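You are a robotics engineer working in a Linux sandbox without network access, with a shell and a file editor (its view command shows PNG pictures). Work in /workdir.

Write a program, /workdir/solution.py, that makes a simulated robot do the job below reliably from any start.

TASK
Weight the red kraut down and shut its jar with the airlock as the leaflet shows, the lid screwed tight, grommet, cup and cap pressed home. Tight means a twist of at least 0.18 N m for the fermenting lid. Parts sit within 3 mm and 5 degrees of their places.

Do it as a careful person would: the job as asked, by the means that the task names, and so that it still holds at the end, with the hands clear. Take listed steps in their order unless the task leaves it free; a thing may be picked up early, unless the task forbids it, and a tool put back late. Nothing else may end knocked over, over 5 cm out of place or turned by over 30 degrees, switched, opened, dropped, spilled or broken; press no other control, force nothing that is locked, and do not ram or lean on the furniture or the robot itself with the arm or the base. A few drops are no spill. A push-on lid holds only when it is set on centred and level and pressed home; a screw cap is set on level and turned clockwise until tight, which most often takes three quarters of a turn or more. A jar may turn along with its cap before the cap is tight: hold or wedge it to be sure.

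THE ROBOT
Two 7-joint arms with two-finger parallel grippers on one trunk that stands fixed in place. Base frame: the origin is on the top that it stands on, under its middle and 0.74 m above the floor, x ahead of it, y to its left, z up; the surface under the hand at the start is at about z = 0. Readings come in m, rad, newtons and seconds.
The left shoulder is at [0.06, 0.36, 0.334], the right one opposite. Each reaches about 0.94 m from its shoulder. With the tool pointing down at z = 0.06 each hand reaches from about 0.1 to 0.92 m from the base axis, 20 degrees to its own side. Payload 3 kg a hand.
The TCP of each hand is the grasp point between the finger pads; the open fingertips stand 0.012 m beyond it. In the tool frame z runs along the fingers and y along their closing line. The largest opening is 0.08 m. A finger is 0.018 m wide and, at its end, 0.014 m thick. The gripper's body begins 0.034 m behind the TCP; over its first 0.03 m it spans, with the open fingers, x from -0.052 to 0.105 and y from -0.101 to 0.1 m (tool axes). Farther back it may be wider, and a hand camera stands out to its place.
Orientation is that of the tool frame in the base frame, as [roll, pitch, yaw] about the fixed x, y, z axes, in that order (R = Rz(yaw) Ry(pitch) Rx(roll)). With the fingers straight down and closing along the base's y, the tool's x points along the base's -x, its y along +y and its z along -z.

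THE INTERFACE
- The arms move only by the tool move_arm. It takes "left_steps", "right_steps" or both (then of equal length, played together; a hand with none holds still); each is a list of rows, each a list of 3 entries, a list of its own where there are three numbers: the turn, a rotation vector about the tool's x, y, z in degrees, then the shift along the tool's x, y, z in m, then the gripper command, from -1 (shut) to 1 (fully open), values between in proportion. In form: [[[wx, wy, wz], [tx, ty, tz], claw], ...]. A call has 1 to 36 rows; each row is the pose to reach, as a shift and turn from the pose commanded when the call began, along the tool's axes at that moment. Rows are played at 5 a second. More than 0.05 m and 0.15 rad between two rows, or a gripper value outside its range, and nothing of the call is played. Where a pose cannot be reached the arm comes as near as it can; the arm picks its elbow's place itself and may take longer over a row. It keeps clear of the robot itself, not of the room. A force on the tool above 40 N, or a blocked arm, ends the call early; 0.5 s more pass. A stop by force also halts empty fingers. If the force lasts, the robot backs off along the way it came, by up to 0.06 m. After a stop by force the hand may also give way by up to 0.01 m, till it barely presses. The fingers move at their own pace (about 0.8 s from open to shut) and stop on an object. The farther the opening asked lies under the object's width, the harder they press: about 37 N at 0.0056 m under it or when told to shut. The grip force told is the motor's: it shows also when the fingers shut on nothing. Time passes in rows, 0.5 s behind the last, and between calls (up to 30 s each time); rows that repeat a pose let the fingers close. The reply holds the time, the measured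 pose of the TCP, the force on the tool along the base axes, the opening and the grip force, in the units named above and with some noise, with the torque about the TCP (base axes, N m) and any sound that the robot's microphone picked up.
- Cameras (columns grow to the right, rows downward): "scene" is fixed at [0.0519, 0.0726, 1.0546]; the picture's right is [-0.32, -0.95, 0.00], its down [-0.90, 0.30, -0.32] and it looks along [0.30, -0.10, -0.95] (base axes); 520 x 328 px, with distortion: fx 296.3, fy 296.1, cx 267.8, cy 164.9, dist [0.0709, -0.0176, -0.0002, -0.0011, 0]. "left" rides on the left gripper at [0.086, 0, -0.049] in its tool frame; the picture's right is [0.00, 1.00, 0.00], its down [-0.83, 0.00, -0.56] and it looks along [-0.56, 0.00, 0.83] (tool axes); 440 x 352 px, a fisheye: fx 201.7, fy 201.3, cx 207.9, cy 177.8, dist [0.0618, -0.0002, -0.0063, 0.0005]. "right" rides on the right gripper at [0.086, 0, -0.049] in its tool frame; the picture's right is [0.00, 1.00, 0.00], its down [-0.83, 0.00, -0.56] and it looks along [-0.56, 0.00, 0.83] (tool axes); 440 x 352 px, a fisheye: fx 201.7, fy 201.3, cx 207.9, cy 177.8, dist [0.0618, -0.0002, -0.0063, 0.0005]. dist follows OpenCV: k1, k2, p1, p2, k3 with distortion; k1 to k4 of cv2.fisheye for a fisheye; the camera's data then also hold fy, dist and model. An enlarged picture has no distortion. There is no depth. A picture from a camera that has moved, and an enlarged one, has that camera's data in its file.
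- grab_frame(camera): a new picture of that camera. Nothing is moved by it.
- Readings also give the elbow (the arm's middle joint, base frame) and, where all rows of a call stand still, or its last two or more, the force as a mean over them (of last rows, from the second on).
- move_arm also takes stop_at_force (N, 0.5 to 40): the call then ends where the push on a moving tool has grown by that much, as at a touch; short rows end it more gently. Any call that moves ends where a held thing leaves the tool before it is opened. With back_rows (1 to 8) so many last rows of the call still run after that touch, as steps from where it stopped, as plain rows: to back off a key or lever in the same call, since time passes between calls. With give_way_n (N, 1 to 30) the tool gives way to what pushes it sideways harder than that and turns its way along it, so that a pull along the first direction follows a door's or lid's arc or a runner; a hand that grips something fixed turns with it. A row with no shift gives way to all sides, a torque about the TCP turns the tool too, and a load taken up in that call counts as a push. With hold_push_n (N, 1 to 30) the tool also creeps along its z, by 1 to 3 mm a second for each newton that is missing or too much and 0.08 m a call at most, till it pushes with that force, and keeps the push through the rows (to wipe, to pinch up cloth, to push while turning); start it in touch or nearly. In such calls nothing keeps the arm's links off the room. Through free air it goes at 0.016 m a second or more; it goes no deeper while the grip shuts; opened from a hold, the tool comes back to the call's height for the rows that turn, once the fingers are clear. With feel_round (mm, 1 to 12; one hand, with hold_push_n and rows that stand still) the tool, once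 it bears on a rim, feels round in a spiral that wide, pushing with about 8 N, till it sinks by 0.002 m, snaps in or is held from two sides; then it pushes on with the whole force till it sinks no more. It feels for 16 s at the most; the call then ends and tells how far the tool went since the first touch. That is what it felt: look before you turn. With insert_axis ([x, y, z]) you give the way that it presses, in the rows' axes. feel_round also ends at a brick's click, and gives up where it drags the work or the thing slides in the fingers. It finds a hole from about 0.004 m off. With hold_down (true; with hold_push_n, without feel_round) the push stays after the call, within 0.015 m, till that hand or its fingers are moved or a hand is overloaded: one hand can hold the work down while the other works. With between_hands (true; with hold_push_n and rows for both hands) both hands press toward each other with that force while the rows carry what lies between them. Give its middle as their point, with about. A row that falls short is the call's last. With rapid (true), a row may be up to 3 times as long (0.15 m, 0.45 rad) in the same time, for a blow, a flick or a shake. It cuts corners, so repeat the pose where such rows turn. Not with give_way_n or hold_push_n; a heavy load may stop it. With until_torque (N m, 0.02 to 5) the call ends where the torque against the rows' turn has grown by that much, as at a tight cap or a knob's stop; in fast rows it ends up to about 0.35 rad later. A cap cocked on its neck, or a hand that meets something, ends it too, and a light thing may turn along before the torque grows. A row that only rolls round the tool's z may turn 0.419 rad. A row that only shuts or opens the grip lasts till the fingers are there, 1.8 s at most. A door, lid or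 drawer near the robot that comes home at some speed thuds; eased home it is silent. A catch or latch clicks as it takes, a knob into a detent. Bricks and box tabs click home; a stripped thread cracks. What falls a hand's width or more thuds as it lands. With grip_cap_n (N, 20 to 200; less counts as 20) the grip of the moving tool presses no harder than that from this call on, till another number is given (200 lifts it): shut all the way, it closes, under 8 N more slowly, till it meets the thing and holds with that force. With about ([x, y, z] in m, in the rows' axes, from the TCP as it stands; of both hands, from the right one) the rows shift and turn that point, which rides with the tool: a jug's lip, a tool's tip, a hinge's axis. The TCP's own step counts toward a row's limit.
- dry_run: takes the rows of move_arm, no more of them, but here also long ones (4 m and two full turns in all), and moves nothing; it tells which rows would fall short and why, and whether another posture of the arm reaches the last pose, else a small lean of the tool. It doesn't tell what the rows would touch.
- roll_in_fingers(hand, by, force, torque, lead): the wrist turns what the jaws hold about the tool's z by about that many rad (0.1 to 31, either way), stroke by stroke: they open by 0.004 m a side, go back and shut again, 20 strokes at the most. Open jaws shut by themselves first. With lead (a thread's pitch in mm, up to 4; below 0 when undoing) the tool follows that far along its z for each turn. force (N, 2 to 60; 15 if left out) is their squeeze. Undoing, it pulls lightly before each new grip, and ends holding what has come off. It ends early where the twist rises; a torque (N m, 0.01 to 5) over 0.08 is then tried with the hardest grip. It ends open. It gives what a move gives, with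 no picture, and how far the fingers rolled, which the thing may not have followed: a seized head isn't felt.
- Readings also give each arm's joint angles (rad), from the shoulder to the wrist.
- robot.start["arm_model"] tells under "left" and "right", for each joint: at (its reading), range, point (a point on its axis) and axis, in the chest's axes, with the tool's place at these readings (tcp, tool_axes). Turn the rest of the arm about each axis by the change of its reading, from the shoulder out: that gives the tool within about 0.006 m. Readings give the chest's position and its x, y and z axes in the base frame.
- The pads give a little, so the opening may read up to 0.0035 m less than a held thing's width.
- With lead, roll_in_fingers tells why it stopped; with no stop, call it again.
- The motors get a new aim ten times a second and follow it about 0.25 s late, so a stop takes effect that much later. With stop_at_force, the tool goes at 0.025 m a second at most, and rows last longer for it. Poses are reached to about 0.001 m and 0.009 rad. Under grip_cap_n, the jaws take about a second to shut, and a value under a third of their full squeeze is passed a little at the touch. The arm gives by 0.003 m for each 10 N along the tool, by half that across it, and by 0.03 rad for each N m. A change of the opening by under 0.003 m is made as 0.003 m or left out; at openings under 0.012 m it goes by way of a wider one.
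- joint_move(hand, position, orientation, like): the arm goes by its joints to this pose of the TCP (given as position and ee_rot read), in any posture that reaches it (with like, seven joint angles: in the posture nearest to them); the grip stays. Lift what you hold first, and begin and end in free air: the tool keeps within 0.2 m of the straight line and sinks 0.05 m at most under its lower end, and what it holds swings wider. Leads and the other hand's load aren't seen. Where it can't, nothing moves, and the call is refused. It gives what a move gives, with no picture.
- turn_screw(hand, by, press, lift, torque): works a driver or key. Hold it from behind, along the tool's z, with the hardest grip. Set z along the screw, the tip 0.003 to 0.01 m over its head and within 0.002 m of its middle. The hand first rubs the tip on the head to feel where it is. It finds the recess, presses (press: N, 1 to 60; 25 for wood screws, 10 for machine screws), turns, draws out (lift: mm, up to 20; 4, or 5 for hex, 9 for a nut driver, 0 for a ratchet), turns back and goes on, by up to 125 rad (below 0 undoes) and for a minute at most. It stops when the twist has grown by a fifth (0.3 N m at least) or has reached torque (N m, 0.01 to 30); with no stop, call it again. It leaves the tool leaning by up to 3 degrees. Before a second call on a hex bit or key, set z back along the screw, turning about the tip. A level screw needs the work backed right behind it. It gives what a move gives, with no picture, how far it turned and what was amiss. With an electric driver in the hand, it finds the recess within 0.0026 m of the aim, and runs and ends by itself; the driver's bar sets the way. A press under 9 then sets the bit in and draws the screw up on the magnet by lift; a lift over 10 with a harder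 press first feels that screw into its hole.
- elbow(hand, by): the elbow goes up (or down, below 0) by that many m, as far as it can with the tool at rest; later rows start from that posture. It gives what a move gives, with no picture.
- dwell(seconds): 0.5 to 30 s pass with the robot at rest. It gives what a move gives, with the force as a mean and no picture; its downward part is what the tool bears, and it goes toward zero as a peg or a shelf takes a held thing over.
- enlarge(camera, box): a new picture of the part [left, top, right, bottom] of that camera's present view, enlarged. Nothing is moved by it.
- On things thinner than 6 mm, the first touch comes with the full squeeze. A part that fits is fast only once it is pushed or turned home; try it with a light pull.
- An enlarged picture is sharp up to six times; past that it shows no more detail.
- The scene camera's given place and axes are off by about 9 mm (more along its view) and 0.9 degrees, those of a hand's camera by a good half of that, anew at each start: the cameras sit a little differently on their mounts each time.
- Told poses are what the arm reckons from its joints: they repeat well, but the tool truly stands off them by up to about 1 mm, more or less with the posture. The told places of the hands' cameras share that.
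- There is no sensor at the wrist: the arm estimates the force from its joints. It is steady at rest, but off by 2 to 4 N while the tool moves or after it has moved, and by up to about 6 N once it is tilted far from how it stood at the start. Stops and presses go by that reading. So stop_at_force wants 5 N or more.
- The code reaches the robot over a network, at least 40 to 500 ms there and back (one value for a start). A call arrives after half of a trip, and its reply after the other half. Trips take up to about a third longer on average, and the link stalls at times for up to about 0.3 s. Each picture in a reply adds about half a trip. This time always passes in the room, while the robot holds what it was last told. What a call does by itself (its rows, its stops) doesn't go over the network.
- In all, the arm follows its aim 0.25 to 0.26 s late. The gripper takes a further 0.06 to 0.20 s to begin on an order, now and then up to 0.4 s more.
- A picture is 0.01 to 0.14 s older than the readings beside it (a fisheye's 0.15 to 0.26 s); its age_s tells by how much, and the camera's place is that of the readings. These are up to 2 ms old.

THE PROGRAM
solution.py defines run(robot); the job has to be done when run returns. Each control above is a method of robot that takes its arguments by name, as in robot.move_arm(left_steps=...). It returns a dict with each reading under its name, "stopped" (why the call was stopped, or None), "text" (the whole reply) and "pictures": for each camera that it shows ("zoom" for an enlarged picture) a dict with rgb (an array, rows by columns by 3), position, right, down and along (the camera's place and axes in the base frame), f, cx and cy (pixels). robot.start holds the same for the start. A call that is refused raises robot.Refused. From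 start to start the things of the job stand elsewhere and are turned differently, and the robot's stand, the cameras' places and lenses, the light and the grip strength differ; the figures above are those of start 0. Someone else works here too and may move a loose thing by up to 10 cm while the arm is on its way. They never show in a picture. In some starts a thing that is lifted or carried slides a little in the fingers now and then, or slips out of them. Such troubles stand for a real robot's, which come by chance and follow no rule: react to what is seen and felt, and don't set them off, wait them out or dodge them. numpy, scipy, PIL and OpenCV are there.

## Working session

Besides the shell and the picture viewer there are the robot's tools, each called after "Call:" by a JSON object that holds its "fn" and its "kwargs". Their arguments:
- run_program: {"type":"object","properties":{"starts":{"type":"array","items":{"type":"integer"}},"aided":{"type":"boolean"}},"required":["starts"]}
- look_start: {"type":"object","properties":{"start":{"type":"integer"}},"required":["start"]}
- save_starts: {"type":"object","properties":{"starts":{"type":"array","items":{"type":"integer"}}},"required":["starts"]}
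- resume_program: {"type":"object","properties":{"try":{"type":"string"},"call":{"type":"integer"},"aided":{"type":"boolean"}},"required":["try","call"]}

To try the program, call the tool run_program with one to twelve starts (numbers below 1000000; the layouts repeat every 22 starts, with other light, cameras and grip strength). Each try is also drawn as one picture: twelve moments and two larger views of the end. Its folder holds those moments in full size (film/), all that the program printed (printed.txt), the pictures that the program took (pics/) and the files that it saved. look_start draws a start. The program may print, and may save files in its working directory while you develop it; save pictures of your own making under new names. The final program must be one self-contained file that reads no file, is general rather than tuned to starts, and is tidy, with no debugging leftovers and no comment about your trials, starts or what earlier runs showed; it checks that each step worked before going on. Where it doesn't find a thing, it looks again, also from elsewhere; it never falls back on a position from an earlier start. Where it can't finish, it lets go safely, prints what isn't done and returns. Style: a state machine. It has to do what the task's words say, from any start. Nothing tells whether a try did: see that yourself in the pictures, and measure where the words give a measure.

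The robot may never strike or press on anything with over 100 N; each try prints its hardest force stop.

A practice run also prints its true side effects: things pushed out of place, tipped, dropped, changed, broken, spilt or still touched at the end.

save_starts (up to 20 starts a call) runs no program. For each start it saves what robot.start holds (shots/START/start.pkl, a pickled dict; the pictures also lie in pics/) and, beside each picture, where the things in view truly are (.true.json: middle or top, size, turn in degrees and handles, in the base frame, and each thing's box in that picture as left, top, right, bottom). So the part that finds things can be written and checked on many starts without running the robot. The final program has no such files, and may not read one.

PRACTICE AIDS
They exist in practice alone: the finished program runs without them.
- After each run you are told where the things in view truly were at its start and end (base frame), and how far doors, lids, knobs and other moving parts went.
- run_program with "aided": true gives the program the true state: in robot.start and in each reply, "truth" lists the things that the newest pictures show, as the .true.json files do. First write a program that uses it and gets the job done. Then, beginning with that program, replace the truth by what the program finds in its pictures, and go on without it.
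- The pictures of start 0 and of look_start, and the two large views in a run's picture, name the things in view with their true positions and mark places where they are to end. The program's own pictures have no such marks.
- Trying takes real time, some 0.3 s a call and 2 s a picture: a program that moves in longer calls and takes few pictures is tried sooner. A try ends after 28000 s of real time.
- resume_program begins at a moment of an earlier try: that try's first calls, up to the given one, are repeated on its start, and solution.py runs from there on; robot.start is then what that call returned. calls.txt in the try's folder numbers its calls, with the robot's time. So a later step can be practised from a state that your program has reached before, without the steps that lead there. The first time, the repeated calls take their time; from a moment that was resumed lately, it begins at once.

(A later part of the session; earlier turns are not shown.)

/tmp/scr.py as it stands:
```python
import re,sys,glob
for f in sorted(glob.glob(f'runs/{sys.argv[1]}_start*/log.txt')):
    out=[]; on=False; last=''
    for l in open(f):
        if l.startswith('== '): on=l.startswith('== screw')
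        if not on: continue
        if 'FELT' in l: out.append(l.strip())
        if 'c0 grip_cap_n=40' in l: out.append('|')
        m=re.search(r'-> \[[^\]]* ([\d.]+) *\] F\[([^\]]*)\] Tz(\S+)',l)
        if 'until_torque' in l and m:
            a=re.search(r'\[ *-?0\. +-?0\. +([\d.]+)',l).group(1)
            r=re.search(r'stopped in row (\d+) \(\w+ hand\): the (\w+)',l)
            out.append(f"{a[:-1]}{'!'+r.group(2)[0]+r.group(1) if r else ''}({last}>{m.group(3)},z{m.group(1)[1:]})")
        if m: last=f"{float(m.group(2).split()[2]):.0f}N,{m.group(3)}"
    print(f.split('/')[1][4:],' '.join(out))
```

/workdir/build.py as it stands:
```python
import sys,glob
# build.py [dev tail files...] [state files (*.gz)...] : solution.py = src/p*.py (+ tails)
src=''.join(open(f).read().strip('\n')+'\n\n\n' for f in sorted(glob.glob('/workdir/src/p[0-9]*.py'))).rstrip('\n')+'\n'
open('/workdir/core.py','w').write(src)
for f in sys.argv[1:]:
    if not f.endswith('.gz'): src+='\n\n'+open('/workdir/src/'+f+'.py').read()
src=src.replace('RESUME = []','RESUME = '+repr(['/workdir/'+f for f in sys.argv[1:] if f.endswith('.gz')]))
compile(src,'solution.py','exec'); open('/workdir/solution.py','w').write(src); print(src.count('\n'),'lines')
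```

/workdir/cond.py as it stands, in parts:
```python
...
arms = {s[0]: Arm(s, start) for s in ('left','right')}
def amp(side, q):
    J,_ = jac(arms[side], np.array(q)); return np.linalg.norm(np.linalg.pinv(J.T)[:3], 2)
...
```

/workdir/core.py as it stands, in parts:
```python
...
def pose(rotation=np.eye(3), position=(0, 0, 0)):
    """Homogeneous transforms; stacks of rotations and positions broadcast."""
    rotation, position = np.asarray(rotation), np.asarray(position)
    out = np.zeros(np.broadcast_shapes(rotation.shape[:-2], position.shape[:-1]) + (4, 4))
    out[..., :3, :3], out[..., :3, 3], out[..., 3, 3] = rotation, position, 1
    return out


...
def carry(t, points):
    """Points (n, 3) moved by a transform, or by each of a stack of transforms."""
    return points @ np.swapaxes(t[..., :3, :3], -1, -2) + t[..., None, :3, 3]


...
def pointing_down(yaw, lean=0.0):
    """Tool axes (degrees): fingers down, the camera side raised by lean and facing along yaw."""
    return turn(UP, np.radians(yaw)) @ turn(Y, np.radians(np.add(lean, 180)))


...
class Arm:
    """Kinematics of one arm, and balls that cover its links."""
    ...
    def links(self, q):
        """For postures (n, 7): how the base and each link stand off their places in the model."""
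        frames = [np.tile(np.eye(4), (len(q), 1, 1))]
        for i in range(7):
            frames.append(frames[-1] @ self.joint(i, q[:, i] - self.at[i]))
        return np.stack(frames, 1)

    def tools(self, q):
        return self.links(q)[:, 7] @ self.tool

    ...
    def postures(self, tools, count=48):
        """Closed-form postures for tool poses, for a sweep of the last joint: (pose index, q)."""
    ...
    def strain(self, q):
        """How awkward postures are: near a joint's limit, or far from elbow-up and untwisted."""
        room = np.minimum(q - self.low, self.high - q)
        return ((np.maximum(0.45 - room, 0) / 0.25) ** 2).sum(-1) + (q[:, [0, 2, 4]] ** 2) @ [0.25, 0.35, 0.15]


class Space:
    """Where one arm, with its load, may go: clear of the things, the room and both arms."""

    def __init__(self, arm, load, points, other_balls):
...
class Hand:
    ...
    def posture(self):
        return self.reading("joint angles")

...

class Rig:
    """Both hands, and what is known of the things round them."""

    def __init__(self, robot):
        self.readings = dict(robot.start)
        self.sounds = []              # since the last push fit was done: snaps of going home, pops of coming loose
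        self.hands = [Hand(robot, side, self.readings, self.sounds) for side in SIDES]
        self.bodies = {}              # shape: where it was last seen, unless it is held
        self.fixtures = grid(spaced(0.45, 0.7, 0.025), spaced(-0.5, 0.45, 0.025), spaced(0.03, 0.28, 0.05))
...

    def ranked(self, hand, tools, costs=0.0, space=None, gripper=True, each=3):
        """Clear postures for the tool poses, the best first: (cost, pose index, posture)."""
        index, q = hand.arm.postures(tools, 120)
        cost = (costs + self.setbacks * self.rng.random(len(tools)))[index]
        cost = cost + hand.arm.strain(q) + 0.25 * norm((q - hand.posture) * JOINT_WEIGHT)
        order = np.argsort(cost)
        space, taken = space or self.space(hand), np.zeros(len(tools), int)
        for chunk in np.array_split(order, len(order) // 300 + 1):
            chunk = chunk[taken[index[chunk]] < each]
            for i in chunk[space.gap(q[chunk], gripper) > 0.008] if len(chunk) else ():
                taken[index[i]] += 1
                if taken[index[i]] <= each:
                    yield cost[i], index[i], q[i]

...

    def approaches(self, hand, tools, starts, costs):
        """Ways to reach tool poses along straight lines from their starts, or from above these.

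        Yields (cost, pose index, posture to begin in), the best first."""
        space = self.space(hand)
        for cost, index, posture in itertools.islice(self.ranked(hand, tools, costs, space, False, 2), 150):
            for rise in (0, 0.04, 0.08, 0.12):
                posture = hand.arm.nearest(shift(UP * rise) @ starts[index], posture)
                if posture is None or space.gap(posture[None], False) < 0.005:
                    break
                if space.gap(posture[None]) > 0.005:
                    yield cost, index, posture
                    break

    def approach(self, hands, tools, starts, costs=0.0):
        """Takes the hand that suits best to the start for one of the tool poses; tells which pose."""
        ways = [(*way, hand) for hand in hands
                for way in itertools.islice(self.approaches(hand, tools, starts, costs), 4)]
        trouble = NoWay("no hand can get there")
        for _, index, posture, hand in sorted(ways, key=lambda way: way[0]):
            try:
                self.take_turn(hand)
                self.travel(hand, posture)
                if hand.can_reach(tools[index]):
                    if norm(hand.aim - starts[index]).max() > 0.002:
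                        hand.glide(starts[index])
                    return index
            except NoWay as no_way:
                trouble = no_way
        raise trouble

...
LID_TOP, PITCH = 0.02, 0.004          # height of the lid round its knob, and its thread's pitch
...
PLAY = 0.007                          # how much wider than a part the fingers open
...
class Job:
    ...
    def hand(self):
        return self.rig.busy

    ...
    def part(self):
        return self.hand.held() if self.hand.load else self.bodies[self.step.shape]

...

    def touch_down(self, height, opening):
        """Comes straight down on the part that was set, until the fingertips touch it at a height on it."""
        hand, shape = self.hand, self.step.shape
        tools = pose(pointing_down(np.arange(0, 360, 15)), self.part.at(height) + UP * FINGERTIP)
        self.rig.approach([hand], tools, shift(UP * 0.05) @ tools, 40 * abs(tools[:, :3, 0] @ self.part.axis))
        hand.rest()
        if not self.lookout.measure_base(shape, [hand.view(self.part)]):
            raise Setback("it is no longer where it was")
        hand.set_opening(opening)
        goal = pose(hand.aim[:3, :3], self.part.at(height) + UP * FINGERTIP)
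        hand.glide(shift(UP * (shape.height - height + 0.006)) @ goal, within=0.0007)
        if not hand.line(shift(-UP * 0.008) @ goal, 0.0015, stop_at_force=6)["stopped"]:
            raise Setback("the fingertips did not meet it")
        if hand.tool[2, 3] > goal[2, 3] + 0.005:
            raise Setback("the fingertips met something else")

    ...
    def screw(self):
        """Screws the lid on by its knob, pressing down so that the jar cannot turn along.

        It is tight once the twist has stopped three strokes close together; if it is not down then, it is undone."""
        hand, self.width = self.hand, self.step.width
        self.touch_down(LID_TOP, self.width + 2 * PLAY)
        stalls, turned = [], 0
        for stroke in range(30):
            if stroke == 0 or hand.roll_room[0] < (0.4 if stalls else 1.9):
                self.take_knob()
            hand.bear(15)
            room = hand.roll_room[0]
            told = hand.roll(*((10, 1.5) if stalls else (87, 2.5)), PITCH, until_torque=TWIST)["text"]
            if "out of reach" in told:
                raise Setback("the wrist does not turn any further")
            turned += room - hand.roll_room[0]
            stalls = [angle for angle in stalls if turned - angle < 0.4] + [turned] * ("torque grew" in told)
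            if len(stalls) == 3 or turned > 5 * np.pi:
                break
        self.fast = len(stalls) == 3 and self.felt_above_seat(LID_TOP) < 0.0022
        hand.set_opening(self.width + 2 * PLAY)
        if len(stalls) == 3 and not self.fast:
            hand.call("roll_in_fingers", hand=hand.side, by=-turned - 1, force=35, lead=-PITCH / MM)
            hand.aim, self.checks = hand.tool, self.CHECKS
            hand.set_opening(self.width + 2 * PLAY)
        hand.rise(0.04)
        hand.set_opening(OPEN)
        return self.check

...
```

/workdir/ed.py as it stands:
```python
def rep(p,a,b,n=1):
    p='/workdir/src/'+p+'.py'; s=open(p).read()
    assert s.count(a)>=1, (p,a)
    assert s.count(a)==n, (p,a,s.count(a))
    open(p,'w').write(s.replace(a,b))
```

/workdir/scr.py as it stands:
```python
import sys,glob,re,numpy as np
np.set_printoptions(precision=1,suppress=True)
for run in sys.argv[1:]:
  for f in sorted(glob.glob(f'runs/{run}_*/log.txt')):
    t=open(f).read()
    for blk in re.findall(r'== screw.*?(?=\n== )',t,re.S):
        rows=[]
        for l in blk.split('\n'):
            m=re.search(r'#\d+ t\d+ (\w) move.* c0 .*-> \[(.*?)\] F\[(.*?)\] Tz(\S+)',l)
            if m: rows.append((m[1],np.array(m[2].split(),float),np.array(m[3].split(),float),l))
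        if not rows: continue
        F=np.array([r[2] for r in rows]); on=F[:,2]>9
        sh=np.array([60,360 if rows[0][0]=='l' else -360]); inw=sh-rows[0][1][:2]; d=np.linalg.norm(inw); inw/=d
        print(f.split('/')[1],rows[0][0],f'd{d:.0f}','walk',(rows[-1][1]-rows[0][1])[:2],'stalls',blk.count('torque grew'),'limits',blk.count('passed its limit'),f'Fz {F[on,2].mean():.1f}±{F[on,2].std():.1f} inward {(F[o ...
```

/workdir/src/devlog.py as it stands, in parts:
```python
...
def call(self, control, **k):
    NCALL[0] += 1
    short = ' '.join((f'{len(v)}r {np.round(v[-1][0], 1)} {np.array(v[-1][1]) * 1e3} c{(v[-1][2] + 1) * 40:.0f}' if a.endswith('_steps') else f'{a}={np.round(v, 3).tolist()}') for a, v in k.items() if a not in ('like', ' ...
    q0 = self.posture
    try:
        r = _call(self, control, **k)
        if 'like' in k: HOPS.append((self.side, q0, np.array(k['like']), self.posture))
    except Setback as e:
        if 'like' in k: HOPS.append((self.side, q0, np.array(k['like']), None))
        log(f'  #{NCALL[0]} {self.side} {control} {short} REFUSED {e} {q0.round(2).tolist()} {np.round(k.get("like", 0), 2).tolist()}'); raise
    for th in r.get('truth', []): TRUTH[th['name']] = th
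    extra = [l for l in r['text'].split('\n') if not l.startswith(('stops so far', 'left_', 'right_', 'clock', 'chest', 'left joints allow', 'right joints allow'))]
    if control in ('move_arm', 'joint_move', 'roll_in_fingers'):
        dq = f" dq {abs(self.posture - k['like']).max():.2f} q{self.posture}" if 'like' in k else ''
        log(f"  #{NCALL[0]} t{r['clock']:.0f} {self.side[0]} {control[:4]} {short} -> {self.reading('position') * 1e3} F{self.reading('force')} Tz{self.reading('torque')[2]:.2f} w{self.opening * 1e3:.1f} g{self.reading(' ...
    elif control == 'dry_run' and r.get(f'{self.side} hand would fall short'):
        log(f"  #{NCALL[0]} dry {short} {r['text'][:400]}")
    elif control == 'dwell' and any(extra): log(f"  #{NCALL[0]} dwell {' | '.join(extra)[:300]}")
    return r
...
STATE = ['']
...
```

```bash
cd /workdir && python3 - <<'EOF'
s=open('src/devlog.py').read()
s=s.replace("""if 'like' in k else ''
""","""if 'like' in k else f" q{self.posture.round(2).tolist()}" if STATE[0].startswith(('screw', 'press', 'bed')) else ''
""")
open('src/devlog.py','w').write(s)
EOF
cat > src/probe_one.py <<'EOF'
def probe(job):
    job.screw()
EOF
python3 build.py devlog probe_one runs/065_start200/state_252.gz
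cat > self.py <<'EOF'
from cond import *
for side in 'lr':
  arm=arms[side]; print(side, arm.low, arm.high, arm.sense)
for x in (0.204,0.27,0.346):
    print('x',x); arm=arms['l']
    t=pose(pointing_down(0),[x,0,0.145]); _,q=arm.postures(t[None],60)
    for a in q[np.argsort(q[:,6])]: print('  ',a, f"amp {amp('l',a):.1f} strain {arm.strain(a[None])[0]:.2f}", 'elbow', carry(arm.links(a[None])[0,3], arm.point[3][None])[0])
EOF
python3 self.py
```

```text
2113 lines
l [-2.2  -1.73 -1.9   0.1  -2.4   0.08 -3.65] [2.2  1.73 1.9  3.04 2.4  3.12 2.08] -1
r [-2.2  -1.73 -1.9   0.1  -2.4   0.08 -3.65] [2.2  1.73 1.9  3.04 2.4  3.12 2.08] 1
x 0.204
   [-0.22 -1.32  1.53  2.64  1.41  1.37  0.29] amp 5.1 strain 1.31 elbow [-0.22  0.21  0.42]
   [-0.2  -0.89  1.54  2.66  1.18  0.99  0.39] amp 7.0 strain 1.25 elbow [-0.16  0.23  0.54]
   [-0.18 -0.67  1.52  2.68  1.02  0.81  0.48] amp 8.9 strain 1.18 elbow [-0.12  0.24  0.58]
   [-0.15 -0.52  1.48  2.7   0.88  0.7   0.57] amp 10.9 strain 1.11 elbow [-0.08  0.26  0.61]
   [-0.11 -0.41  1.43  2.72  0.74  0.62  0.67] amp 13.0 strain 1.08 elbow [-0.05  0.27  0.63]
   [-0.05 -0.32  1.35  2.73  0.61  0.56  0.76] amp 14.9 strain 1.04 elbow [-0.02  0.28  0.64]
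   [ 0.04 -0.24  1.24  2.75  0.47  0.53  0.85] amp 15.9 strain 0.98 elbow [0.01 0.28 0.65]
   [ 0.18 -0.18  1.08  2.76  0.34  0.5   0.95] amp 14.9 strain 0.90 elbow [0.03 0.29 0.65]
   [ 0.42 -0.13  0.81  2.76  0.21  0.48  1.04] amp 11.2 strain 0.81 elbow [0.05 0.3  0.65]
   [ 0.85 -0.1   0.36  2.77  0.08  0.47  1.13] amp 6.4 strain 0.79 elbow [0.07 0.31 0.66]
   [ 1.43 -0.1  -0.25  2.77 -0.05  0.47  1.23] amp 5.8 strain 1.10 elbow [0.09 0.31 0.66]
   [ 1.9  -0.13 -0.74  2.76 -0.19  0.48  1.32] amp 10.4 strain 1.98 elbow [0.11 0.32 0.66]
   [-0.66  0.39  1.73  2.72 -0.72  0.61  1.7 ] amp 13.4 strain 2.83 elbow [0.2  0.36 0.63]
   [-0.62  0.5   1.67  2.7  -0.85  0.68  1.79] amp 11.3 strain 2.61 elbow [0.22 0.38 0.62]
   [-0.59  0.64  1.63  2.69 -1.    0.79  1.88] amp 9.3 strain 2.90 elbow [0.26 0.39 0.59]
x 0.27
   [-0.45 -1.07  1.58  2.56  1.28  1.15  0.2 ] amp 5.6 strain 1.42 elbow [-0.15  0.17  0.49]
   [-0.45 -0.78  1.6   2.58  1.09  0.91  0.29] amp 7.4 strain 1.48 elbow [-0.11  0.19  0.56]
   [-0.45 -0.6   1.6   2.6   0.94  0.77  0.39] amp 9.4 strain 1.46 elbow [-0.07  0.21  0.59]
   [-0.45 -0.46  1.6   2.62  0.8   0.67  0.48] amp 11.9 strain 1.39 elbow [-0.03  0.22  0.62]
   [-0.44 -0.36  1.58  2.64  0.66  0.61  0.57] amp 15.1 strain 1.29 elbow [-0.01  0.24  0.63]
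   [-0.43 -0.27  1.55  2.65  0.53  0.56  0.67] amp 19.4 strain 1.16 elbow [0.02 0.25 0.64]
   [-0.4  -0.2   1.51  2.66  0.4   0.53  0.76] amp 25.6 strain 1.00 elbow [0.04 0.26 0.65]
   [-0.35 -0.13  1.43  2.67  0.26  0.51  0.85] amp 32.8 strain 0.87 elbow [0.06 0.27 0.65]
   [-0.18 -0.07  1.25  2.67  0.13  0.49  0.95] amp 27.5 strain 0.69 elbow [0.08 0.28 0.65]
   [ 0.99 -0.02  0.05  2.67  0.    0.49  1.04] amp 4.7 strain 0.39 elbow [0.1  0.29 0.65]
   [-0.71  0.13  1.71  2.67 -0.26  0.51  1.23] amp 33.0 strain 2.38 elbow [0.13 0.32 0.65]
   [-0.66  0.19  1.64  2.66 -0.39  0.53  1.32] amp 25.9 strain 1.70 elbow [0.15 0.33 0.65]
   [-0.63  0.27  1.59  2.65 -0.52  0.56  1.42] amp 19.6 strain 1.41 elbow [0.17 0.34 0.64]
   [-0.62  0.35  1.56  2.64 -0.66  0.61  1.51] amp 15.2 strain 1.26 elbow [0.2  0.36 0.63]
   [-0.61  0.46  1.55  2.62 -0.79  0.67  1.6 ] amp 12.0 strain 1.19 elbow [0.22 0.37 0.62]
   [-0.61  0.59  1.54  2.6  -0.93  0.76  1.7 ] amp 9.5 strain 1.26 elbow [0.25 0.39 0.6 ]
   [-0.61  0.77  1.54  2.58 -1.09  0.9   1.79] amp 7.5 strain 1.66 elbow [0.29 0.42 0.56]
   [-0.61  1.05  1.56  2.56 -1.27  1.14  1.88] amp 5.7 strain 2.45 elbow [0.33 0.45 0.49]
x 0.346
   [-0.72 -0.98  1.65  2.43  1.21  1.08  0.1 ] amp 5.6 strain 1.96 elbow [-0.08  0.12  0.51]
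   [-0.75 -0.73  1.71  2.45  1.02  0.89  0.2 ] amp 7.1 strain 2.40 elbow [-0.04  0.15  0.56]
   [-0.79 -0.57  1.76  2.47  0.87  0.76  0.29] amp 8.9 strain 2.84 elbow [-0.01  0.17  0.59]
   [ 2.04  0.19 -1.1   2.52  0.33  0.55  0.67] amp 15.5 strain 2.80 elbow [0.08 0.24 0.64]
   [ 1.8   0.13 -0.87  2.53  0.19  0.54  0.76] amp 11.7 strain 1.12 elbow [0.1  0.26 0.64]
   [ 1.28  0.09 -0.38  2.53  0.06  0.53  0.85] amp 5.8 strain 0.46 elbow [0.12 0.27 0.64]
   [ 0.5   0.09  0.39  2.53 -0.07  0.53  0.95] amp 5.9 strain 0.12 elbow [0.14 0.28 0.64]
   [-0.01  0.13  0.88  2.53 -0.2   0.54  1.04] amp 11.8 strain 0.28 elbow [0.15 0.3  0.64]
   [-0.24  0.19  1.1   2.52 -0.33  0.55  1.13] amp 15.5 strain 0.46 elbow [0.17 0.31 0.64]
   [-0.37  0.26  1.22  2.52 -0.46  0.58  1.23] amp 15.4 strain 0.59 elbow [0.19 0.33 0.63]
   [-0.45  0.35  1.29  2.5  -0.59  0.62  1.32] amp 13.2 strain 0.69 elbow [0.21 0.35 0.62]
   [-0.51  0.45  1.34  2.49 -0.73  0.68  1.42] amp 10.9 strain 0.77 elbow [0.23 0.36 0.61]
   [-0.55  0.57  1.39  2.47 -0.87  0.77  1.51] amp 8.8 strain 0.86 elbow [0.26 0.39 0.59]
   [-0.59  0.74  1.43  2.45 -1.03  0.89  1.6 ] amp 7.1 strain 0.96 elbow [0.29 0.41 0.56]
   [-0.62  0.98  1.49  2.43 -1.21  1.09  1.7 ] amp 5.5 strain 1.20 elbow [0.32 0.45 0.5 ]
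```

Call:
{"fn": "resume_program", "kwargs": {"try": "065_start200", "call": 252, "aided": true}}

```text
start 200: the program ran to its end; ended at 441 s after 51 calls; force stops 2, the hardest at 46 N; side effects: none; picture: runs/067_start200/film.png
truly, at the start (base frame, m): kraut jar middle [0.204, -0.007, 0.061], turned 174.0 degrees; packing disc middle [0.219, 0.322, 0.025], turned 67.0 degrees; pickling weight middle [0.347, 0.315, 0.024], turned 78.0 degrees; jar seal middle [0.309, 0.186, 0.015], turned 65.0 degrees; airlock bell middle [0.311, -0.355, 0.019], turned 94.0 degrees; fermenting lid middle [0.24, -0.2, 0.03], turned -90.0 degrees; rubber grommet middle [0.432, -0.11, 0.01], turned 85.0 degrees; airlock cup middle [0.334, -0.3, 0.028], turned 104.0 degrees; airlock cap middle [0.369, -0.141, 0.023], turned -10.0 degrees; kraut jar leaflet middle [0.59, 0.0, 0.133], turned -90.0 degrees; kraut jar parts board middle [0.301, 0.227, 0.005], turned -93.0 degrees
truly, at the end (base frame, m): kraut jar middle [0.204, -0.007, 0.061], turned 175.0 degrees; packing disc middle [0.205, -0.006, 0.103], turned 151.0 degrees; pickling weight middle [0.205, -0.007, 0.106], turned 54.0 degrees; jar seal middle [0.204, -0.006, 0.119], turned 165.0 degrees; airlock bell middle [0.311, -0.355, 0.019], turned 94.0 degrees; fermenting lid middle [0.204, -0.007, 0.128], turned 103.0 degrees; rubber grommet middle [0.432, -0.11, 0.01], turned 85.0 degrees; airlock cup middle [0.337, -0.299, 0.027], turned 16.0 degrees; airlock cap middle [0.369, -0.141, 0.023], turned -10.0 degrees; kraut jar parts board middle [0.315, -0.23, 0.015], turned -90.0 degrees; kraut jar parts board middle [0.301, 0.227, 0.005], turned -93.0 degrees; blue t-shirt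 middle [0.285, -0.566, 0.028], its own corners (two of the hem, then the upper outer ends) [[0.222, -0.548, 0.002], [0.251, -0.635, 0.002], [0.281, -0.662, 0.001], [0.241, -0.484, 0.001]], the middle of its top edge [0.385, -0.587, 0.002], 20% lying open; kraut jar leaflet middle [0.59, 0.0, 0.133], turned -90.0 degrees
calls 303 cpu 1
```

```bash
cd /workdir && cut -c1-210 runs/067_start200/log.txt | sed 's/stopped in row/STOP/; s/(left hand): the//' | cut -c1-200
```

```text
== screw lid cpu0 
  #253 t331 l join position=[0.204, -0.007, 0.197] -> [204.   -7.2 197.2] F[-0.4 -0.6  0.7] Tz0.05 w79.6 g0 dq 0.01 q[ 0.7 -0.3  0.5  2.7  0.2  0.7 -2.9] 
   F0 measure lid v[0] foot [204.1  -6.7 115.2] tilt 0.1 moved [-0.   0.  -0.2] 0.1deg q0.82 o0.96 err [0.2 0.3 0.2] tilt 0 
  #257 t334 l move 3r [-0. -0. -0.] [0. 0. 0.] c62 -> [203.9  -7.2 197.1] F[-0.7 -0.6  0.7] Tz0.04 w61.7 g0 q[0.72, -0.26, 0.51, 2.72, 0.2, 0.66, -2.88] 
  #258 t335 l move 1r [-0. -0. -0.] [-0.  0. 24.] c62 -> [205.2  -6.6 173.4] F[-0.8 -2.1  3. ] Tz0.01 w61.7 g0 q[0.7, -0.19, 0.52, 2.74, 0.17, 0.57, -2.86] 
  #260 t337 l move 1r [-0. -0. -0.] [-0.5  0.5  0. ] c62 -> [203.9  -6.7 173.4] F[-0.8 -2.   2.5] Tz-0.01 w61.7 g0 q[0.7, -0.19, 0.52, 2.74, 0.17, 0.57, -2.85] 
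  #262 t343 l move 23r [-0. -0. -0.] [ 0.5 -0.5 34. ] c62 stop_at_force=6 -> [204.4  -7.  146.8] F[-1.4 -0.7  1.2] Tz0.12 w61.6 g0 q[0.68, -0.1, 0.54, 2.74, 0.11, 0.48, -2.81] STOP 20 
  #263 t344 l move 1r [-0. -0. -0.] [ 0.5 -0.1 -0. ] c62 -> [204.4  -7.  146.8] F[-1.5 -0.6  0.8] Tz0.11 w61.6 g0 q[0.68, -0.1, 0.54, 2.74, 0.11, 0.48, -2.81] 
  #264 t345 l move 3r [-0. -0. -0.] [0. 0. 0.] c62 -> [204.4  -7.1 146.8] F[-1.5 -0.7  0.9] Tz0.11 w61.7 g0 q[0.68, -0.1, 0.54, 2.74, 0.11, 0.48, -2.81] 
  #265 t346 l move 1r [-0. -0. -0.] [ 0. -0. -5.] c62 -> [204.5  -7.2 152. ] F[ 0.8 -0.9  0.5] Tz0.02 w61.7 g0 q[0.68, -0.12, 0.54, 2.74, 0.12, 0.5, -2.82] 
  #266 t349 l move 13r [  -0.    -0.  -248.9] [-0. -0. -0.] c62 -> [204.9  -7.  152. ] F[-0.9 -0.5 -1. ] Tz-0.08 w61.7 g0 q[0.18, -0.19, 1.08, 2.73, 0.34, 0.53, 1.37] 
  #267 t351 l move 7r [-0. -0.  0.] [ 0.  0. 12.] c62 stop_at_force=5 -> [204.7  -7.3 147.1] F[-0.4 -0.5  3. ] Tz0.00 w61.7 g0 q[0.16, -0.17, 1.09, 2.74, 0.31, 0.51, 1.39] STOP 5  forc
  #268 t352 l move 3r [-0. -0.  0.] [0. 0. 0.] c0 grip_cap_n=40 -> [204.4  -6.7 147.1] F[-3.3 -0.2  2.6] Tz-0.04 w47.9 g42 q[0.17, -0.17, 1.09, 2.74, 0.32, 0.51, 1.38] 
  #269 t353 l move 1r [-0. -0.  0.] [-0.2  1.8  5.3] c0 -> [204.4  -6.8 147. ] F[-4.7  4.  19.7] Tz-0.07 w47.9 g41 q[0.17, -0.17, 1.09, 2.74, 0.32, 0.51, 1.38] 
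  #270 t364 l move 35r [ 0.  0. 87.] [0. 0. 1.] c0 until_torque=0.27 -> [204.4  -7.  146. ] F[-3.5 -2.3 15.9] Tz0.09 w47.9 g41 q[0.37, -0.12, 0.86, 2.74, 0.2, 0.48, -0.05] 
  #271 t365 l move 1r [ 0. -0. -0.] [-0.3 -0.1  0.1] c0 -> [204.4  -7.1 146. ] F[-3.   1.7 17.5] Tz0.08 w47.9 g41 q[0.37, -0.12, 0.86, 2.74, 0.2, 0.48, -0.05] 
  #272 t372 l move 35r [ 0.  0. 87.] [0. 0. 1.] c0 until_torque=0.27 -> [204.4  -6.8 145. ] F[-5.5  2.  16.2] Tz0.03 w47.9 g41 q[0.53, -0.1, 0.7, 2.74, 0.15, 0.48, -1.53] 
  #273 t373 l move 1r [ 0. -0.  0.] [ 0.1 -0.2  0. ] c0 -> [204.4  -6.8 145. ] F[-5.6  2.1 16.3] Tz0.02 w47.9 g41 q[0.53, -0.1, 0.7, 2.74, 0.15, 0.48, -1.53] 
  #274 t382 l move 35r [ 0.  0. 87.] [0. 0. 1.] c0 until_torque=0.27 -> [204.6  -6.5 144.1] F[-3.6  0.7 14.3] Tz0.00 w47.9 g41 q[0.65, -0.09, 0.56, 2.74, 0.11, 0.48, -3.02] 
  #275 t383 l move 1r [-0.  0. -0.] [ 1.3 -0.  -5.3] c0 -> [204.6  -6.5 144.1] F[-3.4 -1.   1.2] Tz0.03 w47.9 g41 q[0.65, -0.09, 0.56, 2.74, 0.11, 0.48, -3.02] 
  #276 t384 l move 3r [-0.  0. -0.] [0. 0. 0.] c62 -> [204.6  -6.5 144.1] F[ 0.3 -1.5 -0.3] Tz-0.01 w61.7 g0 q[0.65, -0.09, 0.56, 2.74, 0.11, 0.48, -3.02] 
  #277 t385 l move 1r [-0.  0. -0.] [ 0. -0. -5.] c62 -> [205.4  -6.7 148.9] F[ 0.3 -0.8 -0.7] Tz0.06 w61.7 g0 q[0.66, -0.11, 0.56, 2.74, 0.12, 0.49, -3.03] 
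  #278 t389 l move 14r [  -0.    -0.  -261.1] [-0. -0. -0.] c62 -> [204.6  -6.5 148.3] F[-0.9 -1.   1.4] Tz-0.03 w61.7 g0 q[0.13, -0.19, 1.13, 2.73, 0.35, 0.52, 1.37] 
  #279 t390 l move 7r [-0.  0.  0.] [ 0.  0. 12.] c62 stop_at_force=5 -> [205.3  -7.2 144.2] F[-1.4 -0.6  2.8] Tz0.07 w61.7 g0 q[0.11, -0.17, 1.14, 2.73, 0.31, 0.5, 1.39] STOP 5  force
  #280 t392 l move 3r [-0.  0.  0.] [0. 0. 0.] c0 grip_cap_n=40 -> [205.   -6.6 144.3] F[ 2.1 -1.4  1.6] Tz0.04 w47.9 g41 q[0.11, -0.17, 1.14, 2.74, 0.32, 0.5, 1.39] 
  #281 t392 l move 1r [-0.  0.  0.] [-0.4  1.2  5.2] c0 -> [205.1  -6.7 144.2] F[-4.4  8.9 28.4] Tz-0.02 w47.9 g41 q[0.11, -0.17, 1.14, 2.74, 0.32, 0.5, 1.39] 
  #282 t401 l move 35r [ 0.  0. 87.] [0. 0. 1.] c0 until_torque=0.27 -> [204.9  -7.4 143.2] F[-2.5 -1.6 16.1] Tz0.09 w47.9 g40 q[0.33, -0.11, 0.91, 2.74, 0.2, 0.47, -0.05] 
  #283 t402 l move 1r [ 0.  0. -0.] [-0.7 -0.5  0.1] c0 -> [204.9  -7.4 143.2] F[ 2.9 -2.   9.3] Tz0.08 w47.9 g41 q[0.33, -0.12, 0.91, 2.74, 0.2, 0.47, -0.05] 
  #284 t405 l move 35r [ 0.  0. 87.] [0. 0. 1.] c0 until_torque=0.27 -> [204.7  -7.4 142.9] F[2.2 4.6 6. ] Tz-0.01 w47.9 g41 q[0.39, -0.1, 0.84, 2.74, 0.18, 0.47, -0.61] STOP 15  force
  #285 t406 l move 1r [0. 0. 0.] [ 1.4 -0.7  5.2] c0 -> [204.6  -7.3 142.9] F[ 1.9  1.  15.4] Tz-0.13 w47.9 g40 q[0.39, -0.11, 0.84, 2.74, 0.18, 0.47, -0.61] 
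  #286 t414 l move 35r [ 0.  0. 87.] [0. 0. 1.] c0 until_torque=0.27 -> [204.1  -6.9 141.8] F[-2.8  0.7 15. ] Tz-0.05 w47.9 g41 q[0.53, -0.09, 0.7, 2.74, 0.13, 0.47, -2.09] 
  #287 t415 l move 1r [0. 0. 0.] [-0.   0.9 -5.1] c0 -> [204.   -6.9 141.8] F[ 1.5 -3.1 -0.3] Tz0.02 w47.9 g41 q[0.53, -0.09, 0.7, 2.74, 0.13, 0.47, -2.09] 
  #288 t416 l move 3r [0. 0. 0.] [0. 0. 0.] c62 -> [204.1  -6.8 141.8] F[ 0.8 -0.2  0.4] Tz0.02 w61.7 g0 q[0.53, -0.09, 0.69, 2.74, 0.13, 0.47, -2.09] 
  #289 t417 l move 1r [0. 0. 0.] [-0.  0. -5.] c62 -> [204.   -6.7 146.9] F[0.  0.6 0.2] Tz-0.06 w61.7 g0 q[0.54, -0.11, 0.69, 2.74, 0.15, 0.49, -2.11] 
  #290 t420 l move 11r [  -0.    -0.  -208.2] [-0. -0. -0.] c62 -> [204.1  -6.4 146.5] F[-0.4 -0.7  0.2] Tz-0.03 w61.7 g0 q[0.04, -0.22, 1.23, 2.73, 0.44, 0.52, 1.33] 
  #291 t421 l move 7r [0. 0. 0.] [-0.  0. 12.] c62 stop_at_force=5 -> [203.8  -7.4 142. ] F[-1.3 -0.6  2. ] Tz0.09 w61.7 g0 q[0.01, -0.2, 1.26, 2.73, 0.4, 0.5, 1.35] STOP 5  force on t
  #292 t423 l move 3r [0. 0. 0.] [0. 0. 0.] c0 grip_cap_n=40 -> [204.5  -7.3 143. ] F[0.8 0.6 5.4] Tz0.06 w47.7 g41 q[0.02, -0.2, 1.26, 2.73, 0.41, 0.5, 1.35] 
  #293 t424 l move 1r [0. 0. 0.] [-0.3  1.   4.2] c0 -> [204.6  -7.3 142.9] F[-5.4  6.9 18.9] Tz-0.07 w47.7 g41 q[0.01, -0.2, 1.26, 2.73, 0.4, 0.51, 1.35] 
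  #294 t426 l move 35r [ 0.  0. 87.] [0. 0. 1.] c0 until_torque=0.27 -> [204.2  -6.7 142.3] F[-5.7  7.9 15.4] Tz0.08 w47.7 g41 q[0.05, -0.18, 1.22, 2.74, 0.36, 0.5, 1.15] STOP 6  force
  #295 t427 l move 1r [0. 0. 0.] [0.3 1.5 5.3] c0 -> [204.2  -6.7 142.3] F[-2.6 10.6 27.3] Tz0.11 w47.7 g41 q[0.05, -0.18, 1.22, 2.74, 0.35, 0.5, 1.15] 
  #296 t433 l move 35r [ 0.  0. 87.] [0. 0. 1.] c0 until_torque=0.27 -> [204.3  -6.3 141.2] F[-4.3  6.3 15.2] Tz0.16 w47.5 g40 q[0.23, -0.12, 1.01, 2.74, 0.23, 0.47, 0.08] STOP 29  tor
  #297 t434 l move 1r [0. 0. 0.] [1.5 0.4 5.2] c0 -> [204.3  -6.5 141.2] F[-0.3  1.8 13.7] Tz0.29 w47.5 g40 q[0.23, -0.13, 1.01, 2.75, 0.23, 0.46, 0.08] 
  #298 t435 l move 7r [ 0.  0. 10.] [0.  0.  0.1] c0 until_torque=0.27 -> [204.5  -6.6 141.1] F[-2.   2.8  3.7] Tz-0.03 w47.5 g41 q[0.23, -0.12, 1.01, 2.75, 0.23, 0.46, 0.07] STOP 3  t
  #299 t436 l move 1r [0. 0. 0.] [1.5 0.3 5.2] c0 -> [204.4  -6.7 141.1] F[-1.3  2.4 17.7] Tz0.07 w47.5 g41 q[0.23, -0.12, 1.01, 2.75, 0.23, 0.46, 0.07] 
  #300 t437 l move 7r [ 0.  0. 10.] [0.  0.  0.1] c0 until_torque=0.27 -> [204.4  -7.1 141.2] F[ 1.3 -1.8 -0.6] Tz0.25 w47.3 g40 q[0.23, -0.12, 1.01, 2.75, 0.23, 0.46, 0.07] STOP 3  to
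   FELT 0.2
  #301 t438 l move 3r [0. 0. 0.] [0. 0. 0.] c62 -> [204.3  -7.  141.1] F[-1.5  0.1  0.5] Tz0.06 w62.3 g0 q[0.23, -0.12, 1.01, 2.75, 0.23, 0.46, 0.07] 
  #302 t439 l move 3r [0. 0. 0.] [ -0.5   0.  -40. ] c62 -> [203.9  -6.9 181.7] F[ 0.6 -1.1 -0.2] Tz0.08 w62.3 g0 q[0.35, -0.3, 0.91, 2.73, 0.4, 0.62, -0.05] 
  #303 t441 l move 3r [0. 0. 0.] [0. 0. 0.] c80 -> [204.   -6.9 181.5] F[ 0.5 -0.9 -0.3] Tz0.09 w80.0 g0 q[0.35, -0.29, 0.91, 2.73, 0.4, 0.62, -0.05] 
cpu1
```

```bash
cd /workdir && python3 - <<'EOF'
from ed import rep
rep('p3_arm', """[0.25, 0.35, 0.15]
""", """[0.25, 0.35, 0.15]

    def rolling_strain(self, q):
        \"\"\"The same for rolling the wrist to and fro: that twists the upper arm, which spoils the feel for force.\"\"\"
        return self.strain(q) + 8 * q[:, 2] ** 2 + (q[:, 6] - (self.low[6] + self.high[6]) / 2) ** 2
""")
import glob
f=[g for g in glob.glob('src/p[0-9]*.py') if 'class Rig' in open(g).read()][0][4:-3]; print(f)
rep(f, "def ranked(self, hand, tools, costs=0.0, space=None, gripper=True, each=3):", "def ranked(self, hand, tools, costs=0.0, space=None, gripper=True, each=3, strain=Arm.strain):")
rep(f, "cost = cost + hand.arm.strain(q) + 0.25", "cost = cost + strain(hand.arm, q) + 0.25")
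rep(f, "def approaches(self, hand, tools, starts, costs):", "def approaches(self, hand, tools, starts, costs, strain=Arm.strain):")
rep(f, "self.ranked(hand, tools, costs, space, False, 2), 150)", "self.ranked(hand, tools, costs, space, False, 2, strain), 150)")
rep(f, "def approach(self, hands, tools, starts, costs=0.0):", "def approach(self, hands, tools, starts, costs=0.0, strain=Arm.strain):")
rep(f, "self.approaches(hand, tools, starts, costs), 4)", "self.approaches(hand, tools, starts, costs, strain), 4)")
rep('p7_job', "def touch_down(self, height, opening):", "def touch_down(self, height, opening, strain=Arm.strain):")
rep('p7_job', "40 * abs(tools[:, :3, 0] @ self.part.axis))", "40 * abs(tools[:, :3, 0] @ self.part.axis), strain)")
rep('p7_job', "self.touch_down(LID_TOP, self.width + 2 * PLAY)", "self.touch_down(LID_TOP, self.width + 2 * PLAY, Arm.rolling_strain)")
EOF
grep -n "approaches(" core.py; python3 build.py devlog probe_one runs/065_start200/state_252.gz; awk 'length>120' core.py
```

```text
p4_hand
1172:    def approaches(self, hand, tools, starts, costs):
1189:                for way in itertools.islice(self.approaches(hand, tools, starts, costs), 4)]
2117 lines
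```

Call:
{"fn": "resume_program", "kwargs": {"try": "065_start200", "call": 252, "aided": true}}

```text
start 200: the program ran to its end; ended at 438 s after 47 calls; force stops 0; side effects: none; picture: runs/068_start200/film.png
truly, at the start (base frame, m): kraut jar middle [0.204, -0.007, 0.061], turned 174.0 degrees; packing disc middle [0.219, 0.322, 0.025], turned 67.0 degrees; pickling weight middle [0.347, 0.315, 0.024], turned 78.0 degrees; jar seal middle [0.309, 0.186, 0.015], turned 65.0 degrees; airlock bell middle [0.311, -0.355, 0.019], turned 94.0 degrees; fermenting lid middle [0.24, -0.2, 0.03], turned -90.0 degrees; rubber grommet middle [0.432, -0.11, 0.01], turned 85.0 degrees; airlock cup middle [0.334, -0.3, 0.028], turned 104.0 degrees; airlock cap middle [0.369, -0.141, 0.023], turned -10.0 degrees; kraut jar leaflet middle [0.59, 0.0, 0.133], turned -90.0 degrees; kraut jar parts board middle [0.301, 0.227, 0.005], turned -93.0 degrees
truly, at the end (base frame, m): kraut jar middle [0.203, -0.006, 0.061], turned 174.0 degrees; packing disc middle [0.203, -0.006, 0.103], turned 151.0 degrees; pickling weight middle [0.204, -0.007, 0.106], turned 54.0 degrees; airlock bell middle [0.311, -0.355, 0.019], turned 94.0 degrees; fermenting lid middle [0.203, -0.006, 0.128], turned 102.0 degrees; rubber grommet middle [0.432, -0.11, 0.01], turned 85.0 degrees; airlock cup middle [0.337, -0.299, 0.027], turned 16.0 degrees; airlock cap middle [0.369, -0.141, 0.023], turned -10.0 degrees; kraut jar parts board middle [0.315, -0.23, 0.015], turned -90.0 degrees; kraut jar parts board middle [0.301, 0.227, 0.005], turned -93.0 degrees; blue t-shirt middle [0.285, -0.566, 0.028], its own corners (two of the hem, then the upper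 outer ends) [[0.222, -0.548, 0.002], [0.251, -0.635, 0.002], [0.281, -0.662, 0.001], [0.241, -0.484, 0.001]], the middle of its top edge [0.385, -0.587, 0.002], 20% lying open; kraut jar leaflet middle [0.59, 0.0, 0.133], turned -90.0 degrees
calls 299 cpu 1
```

```bash
cd /workdir && cut -c1-230 runs/068_start200/log.txt | sed 's/stopped in row/STOP/; s/(left hand): the//' | cut -c1-200; python3 scr.py 068
```

```text
== screw lid cpu0 
  #253 t333 l join position=[0.204, -0.007, 0.197] -> [204.2  -7.3 197.3] F[0.5 0.  3.1] Tz-0.02 w79.6 g0 dq 0.02 q[ 1.1 -0.2  0.1  2.7  0.   0.7 -0.9] 
   F0 measure lid v[0] foot [204.3  -6.9 115. ] tilt 0.1 moved [ 0.2 -0.1 -0.4] 0.1deg q0.78 o0.91 err [ 0.3  0.1 -0. ] tilt 0 
  #257 t335 l move 3r [0. 0. 0.] [0. 0. 0.] c62 -> [204.1  -7.3 197.3] F[0.4 0.1 3.1] Tz-0.02 w61.7 g0 q[1.13, -0.23, 0.07, 2.72, 0.03, 0.65, -0.92] 
  #258 t336 l move 1r [0. 0. 0.] [-0.   0.2 24. ] c62 -> [204.1  -7.5 173. ] F[ 0.2 -1.1 -0.5] Tz0.02 w61.7 g0 q[1.12, -0.16, 0.08, 2.73, 0.03, 0.57, -0.92] 
  #260 t342 l move 23r [0. 0. 0.] [-0.  0. 34.] c62 stop_at_force=6 -> [204.   -8.2 147. ] F[-0.4 -0.9  2.2] Tz0.10 w61.6 g0 q[1.12, -0.08, 0.08, 2.74, 0.02, 0.48, -0.91] STOP 20  force on the tool ch
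  #261 t343 l move 1r [0. 0. 0.] [-1.3  0.4 -0. ] c62 -> [203.8  -9.2 146.9] F[-1.1  0.2  0.3] Tz0.10 w61.7 g0 q[1.12, -0.08, 0.08, 2.74, 0.02, 0.48, -0.91] 
  #262 t344 l move 3r [0. 0. 0.] [0. 0. 0.] c62 -> [203.8  -9.2 146.9] F[-0.9  0.   0.4] Tz0.08 w61.7 g0 q[1.12, -0.08, 0.08, 2.74, 0.02, 0.48, -0.91] 
  #263 t345 l move 1r [0. 0. 0.] [ 0. -0. -5.] c62 -> [203.8  -8.9 151.9] F[-0.4 -1.3 -0.1] Tz0.02 w61.7 g0 q[1.12, -0.1, 0.08, 2.74, 0.02, 0.5, -0.92] 
  #264 t347 l move 7r [  -0.    -0.  -139.9] [-0. -0. -0.] c62 -> [203.7  -8.7 151.8] F[ 0.6 -0.8 -0.3] Tz0.04 w61.7 g0 q[0.9, -0.1, 0.31, 2.74, 0.06, 0.49, 1.51] 
  #265 t348 l move 7r [ 0.  0. -0.] [-0. -0. 12.] c62 stop_at_force=5 -> [203.7  -8.7 147.1] F[-1.9 -0.2  2.4] Tz0.11 w61.7 g0 q[0.9, -0.09, 0.31, 2.74, 0.06, 0.48, 1.51] STOP 5  force on the tool cha
  #266 t350 l move 3r [ 0.  0. -0.] [0. 0. 0.] c0 grip_cap_n=40 -> [203.   -7.4 147. ] F[-3.9  2.8  2.3] Tz0.03 w48.1 g41 q[0.9, -0.09, 0.31, 2.74, 0.06, 0.49, 1.5] 
  #267 t351 l move 1r [ 0.  0. -0.] [0.7 2.6 5.4] c0 -> [202.9  -7.4 146.9] F[-0.3  2.2 13.5] Tz-0.01 w48.1 g41 q[0.9, -0.09, 0.32, 2.74, 0.06, 0.48, 1.51] 
  #268 t359 l move 35r [ 0.  0. 87.] [0. 0. 1.] c0 until_torque=0.27 -> [203.5  -5.8 146.1] F[ 1.8  6.9 15. ] Tz0.03 w48.1 g41 q[0.96, -0.09, 0.24, 2.75, 0.04, 0.47, -0.0] 
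  #269 t359 l move 1r [ 0. -0. -0.] [ 1.3  1.1 -0.1] c0 -> [203.5  -5.8 146.1] F[ 0.7  3.7 14.3] Tz0.04 w48.1 g41 q[0.96, -0.09, 0.24, 2.75, 0.04, 0.47, -0.0] 
  #270 t369 l move 35r [ 0.  0. 87.] [0. 0. 1.] c0 until_torque=0.27 -> [205.1  -6.3 145.1] F[ 6.3 -1.5 11.9] Tz0.00 w48.1 g41 q[1.03, -0.08, 0.17, 2.75, 0.04, 0.48, -1.52] 
  #271 t370 l move 1r [-0.  0. -0.] [1.2 1.1 0. ] c0 -> [205.2  -6.4 145.1] F[-0.8  0.8 14. ] Tz0.02 w48.1 g41 q[1.03, -0.08, 0.17, 2.75, 0.04, 0.48, -1.52] 
  #272 t379 l move 35r [ 0.  0. 87.] [0. 0. 1.] c0 until_torque=0.27 -> [204.8  -8.2 144.3] F[-1.4 -3.5 13.5] Tz0.08 w48.1 g41 q[1.09, -0.08, 0.11, 2.74, 0.02, 0.47, -3.03] 
  #273 t379 l move 1r [-0. -0.  0.] [ 3.   1.4 -5.4] c0 -> [204.8  -8.2 144.3] F[0.3 2.2 3.6] Tz0.05 w48.1 g41 q[1.09, -0.08, 0.11, 2.74, 0.02, 0.47, -3.03] 
  #274 t381 l move 3r [-0. -0.  0.] [0. 0. 0.] c62 -> [204.3  -9.3 143.9] F[-0.4 -0.2  1.8] Tz0.06 w61.9 g0 q[1.09, -0.07, 0.12, 2.74, 0.02, 0.47, -3.02] 
  #275 t382 l move 1r [-0. -0.  0.] [-0. -0. -5.] c62 -> [204.4  -8.7 149.1] F[ 1.7 -0.8  0.1] Tz0.04 w61.9 g0 q[1.09, -0.09, 0.12, 2.74, 0.02, 0.49, -3.03] 
  #276 t385 l move 14r [  -0.    -0.  -260.9] [-0. -0. -0.] c62 -> [204.5  -8.5 149.4] F[0.3 0.5 0.9] Tz0.06 w61.9 g0 q[0.83, -0.09, 0.38, 2.74, 0.07, 0.5, 1.5] 
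  #277 t387 l move 7r [-0. -0. -0.] [-0. -0. 12.] c62 stop_at_force=5 -> [204.4  -9.3 144. ] F[-0.4  0.9  2.6] Tz0.07 w61.9 g0 q[0.83, -0.08, 0.38, 2.74, 0.06, 0.48, 1.5] STOP 5  force on the tool cha
  #278 t388 l move 3r [-0. -0. -0.] [0. 0. 0.] c0 grip_cap_n=40 -> [203.4  -7.  144.2] F[-3.2  4.5  2.1] Tz-0.01 w47.3 g41 q[0.83, -0.08, 0.38, 2.74, 0.06, 0.48, 1.49] 
  #279 t389 l move 1r [-0. -0. -0.] [1.  3.1 5.1] c0 -> [203.1  -6.6 144. ] F[ 0.5  3.8 13.8] Tz-0.07 w47.3 g41 q[0.83, -0.08, 0.38, 2.74, 0.06, 0.48, 1.5] 
  #280 t399 l move 35r [ 0.  0. 87.] [0. 0. 1.] c0 until_torque=0.27 -> [203.2  -6.3 143. ] F[ 0.8  3.1 14.1] Tz0.01 w47.3 g41 q[0.9, -0.08, 0.31, 2.75, 0.05, 0.46, -0.01] 
  #281 t400 l move 1r [0. 0. 0.] [0.7 0.1 0.2] c0 -> [203.2  -6.3 143. ] F[ 1.   3.1 14. ] Tz0.01 w47.3 g41 q[0.9, -0.08, 0.31, 2.75, 0.05, 0.46, -0.01] 
  #282 t408 l move 35r [ 0.  0. 87.] [0. 0. 1.] c0 until_torque=0.27 -> [203.8  -6.4 142. ] F[ 5.2 -0.9 14.4] Tz0.08 w47.3 g41 q[0.96, -0.07, 0.25, 2.75, 0.05, 0.47, -1.53] 
  #283 t408 l move 1r [ 0.  0. -0.] [0.5 0.4 0. ] c0 -> [203.8  -6.5 141.9] F[ 2.   0.2 15.3] Tz0.03 w47.3 g41 q[0.96, -0.07, 0.25, 2.75, 0.05, 0.47, -1.53] 
  #284 t416 l move 35r [ 0.  0. 87.] [0. 0. 1.] c0 until_torque=0.27 -> [203.7  -7.2 141. ] F[-0.6  1.4 13.8] Tz0.05 w47.3 g41 q[1.01, -0.07, 0.19, 2.74, 0.03, 0.46, -3.03] 
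  #285 t417 l move 1r [-0.  0.  0.] [ 2.1  0.7 -5.2] c0 -> [203.7  -7.2 141. ] F[0.6 3.5 2. ] Tz0.08 w47.3 g41 q[1.01, -0.07, 0.19, 2.74, 0.03, 0.46, -3.03] 
  #286 t418 l move 3r [-0.  0.  0.] [0. 0. 0.] c62 -> [203.7  -7.2 141. ] F[-1.1  0.1  1.2] Tz0.05 w62.3 g0 q[1.01, -0.07, 0.19, 2.74, 0.03, 0.46, -3.03] 
  #287 t420 l move 1r [-0.  0.  0.] [-0. -0. -5.] c62 -> [203.7  -6.8 145.7] F[-0.6 -0.7  1.2] Tz0.02 w62.3 g0 q[1.02, -0.08, 0.19, 2.74, 0.04, 0.48, -3.04] 
  #288 t423 l move 14r [  -0.    -0.  -261.4] [-0. -0. -0.] c62 -> [203.3  -7.7 146.5] F[-0.3  0.4  0.3] Tz-0.03 w62.3 g0 q[0.66, -0.1, 0.56, 2.74, 0.1, 0.48, 1.49] 
  #289 t425 l move 7r [ 0. -0.  0.] [-0. -0. 12.] c62 stop_at_force=5 -> [203.9  -7.3 141. ] F[ 0.  -1.4  1.6] Tz0.11 w62.3 g0 q[0.65, -0.08, 0.56, 2.74, 0.09, 0.47, 1.49] STOP 5  force on the tool ch
  #290 t426 l move 3r [ 0. -0.  0.] [0. 0. 0.] c0 grip_cap_n=40 -> [203.4  -6.3 141.1] F[0.7 2.8 2.7] Tz0.09 w46.7 g41 q[0.65, -0.08, 0.56, 2.75, 0.09, 0.47, 1.49] 
  #291 t427 l move 1r [ 0. -0.  0.] [0.  2.4 5.2] c0 -> [203.4  -6.3 141.1] F[-0.4  0.8 15.6] Tz0.12 w46.7 g41 q[0.65, -0.08, 0.56, 2.75, 0.09, 0.47, 1.48] 
  #292 t430 l move 35r [ 0.  0. 87.] [0. 0. 1.] c0 until_torque=0.27 -> [203.3  -6.3 140.8] F[ 0.5 -0.3  1.2] Tz-0.17 w46.7 g40 q[0.68, -0.08, 0.54, 2.75, 0.08, 0.46, 1.05] STOP 12  torque grew by the
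  #293 t431 l move 1r [0. 0. 0.] [0.7 1.3 5.2] c0 -> [203.3  -6.3 140.8] F[ 1.   1.1 14.8] Tz-0.10 w46.7 g41 q[0.68, -0.08, 0.54, 2.75, 0.08, 0.46, 1.06] 
  #294 t432 l move 7r [ 0.  0. 10.] [0.  0.  0.1] c0 until_torque=0.27 -> [203.4  -6.2 140.8] F[ 0.9 -1.1  2.1] Tz-0.02 w46.7 g41 q[0.68, -0.08, 0.54, 2.75, 0.08, 0.46, 1.05] STOP 2  torque grew by th
  #295 t433 l move 1r [0. 0. 0.] [0.7 1.3 5.2] c0 -> [203.4  -6.2 140.8] F[ 1.2  0.3 15.1] Tz0.04 w46.7 g40 q[0.68, -0.08, 0.54, 2.75, 0.08, 0.46, 1.05] 
  #296 t434 l move 7r [ 0.  0. 10.] [0.  0.  0.1] c0 until_torque=0.27 -> [203.4  -6.2 140.8] F[-0.1  0.2  1.8] Tz-0.16 w46.7 g40 q[0.68, -0.08, 0.54, 2.75, 0.08, 0.46, 1.04] STOP 3  torque grew by th
   FELT -0.2
  #297 t435 l move 3r [0. 0. 0.] [0. 0. 0.] c62 -> [203.3  -6.2 140.8] F[-0.1 -0.8  0.9] Tz0.08 w61.7 g0 q[0.68, -0.08, 0.54, 2.75, 0.08, 0.46, 1.05] 
  #298 t436 l move 3r [0. 0. 0.] [ -0.2   0.  -40. ] c62 -> [203.3  -6.  180.9] F[ 0.3  0.4 -0.1] Tz-0.03 w61.7 g0 q[0.71, -0.22, 0.52, 2.74, 0.18, 0.6, 0.98] 
  #299 t438 l move 3r [0. 0. 0.] [0. 0. 0.] c80 -> [203.3  -6.1 181. ] F[ 0.1  0.4 -0.3] Tz-0.02 w79.8 g0 q[0.71, -0.22, 0.52, 2.74, 0.18, 0.6, 0.98] 
cpu1
```

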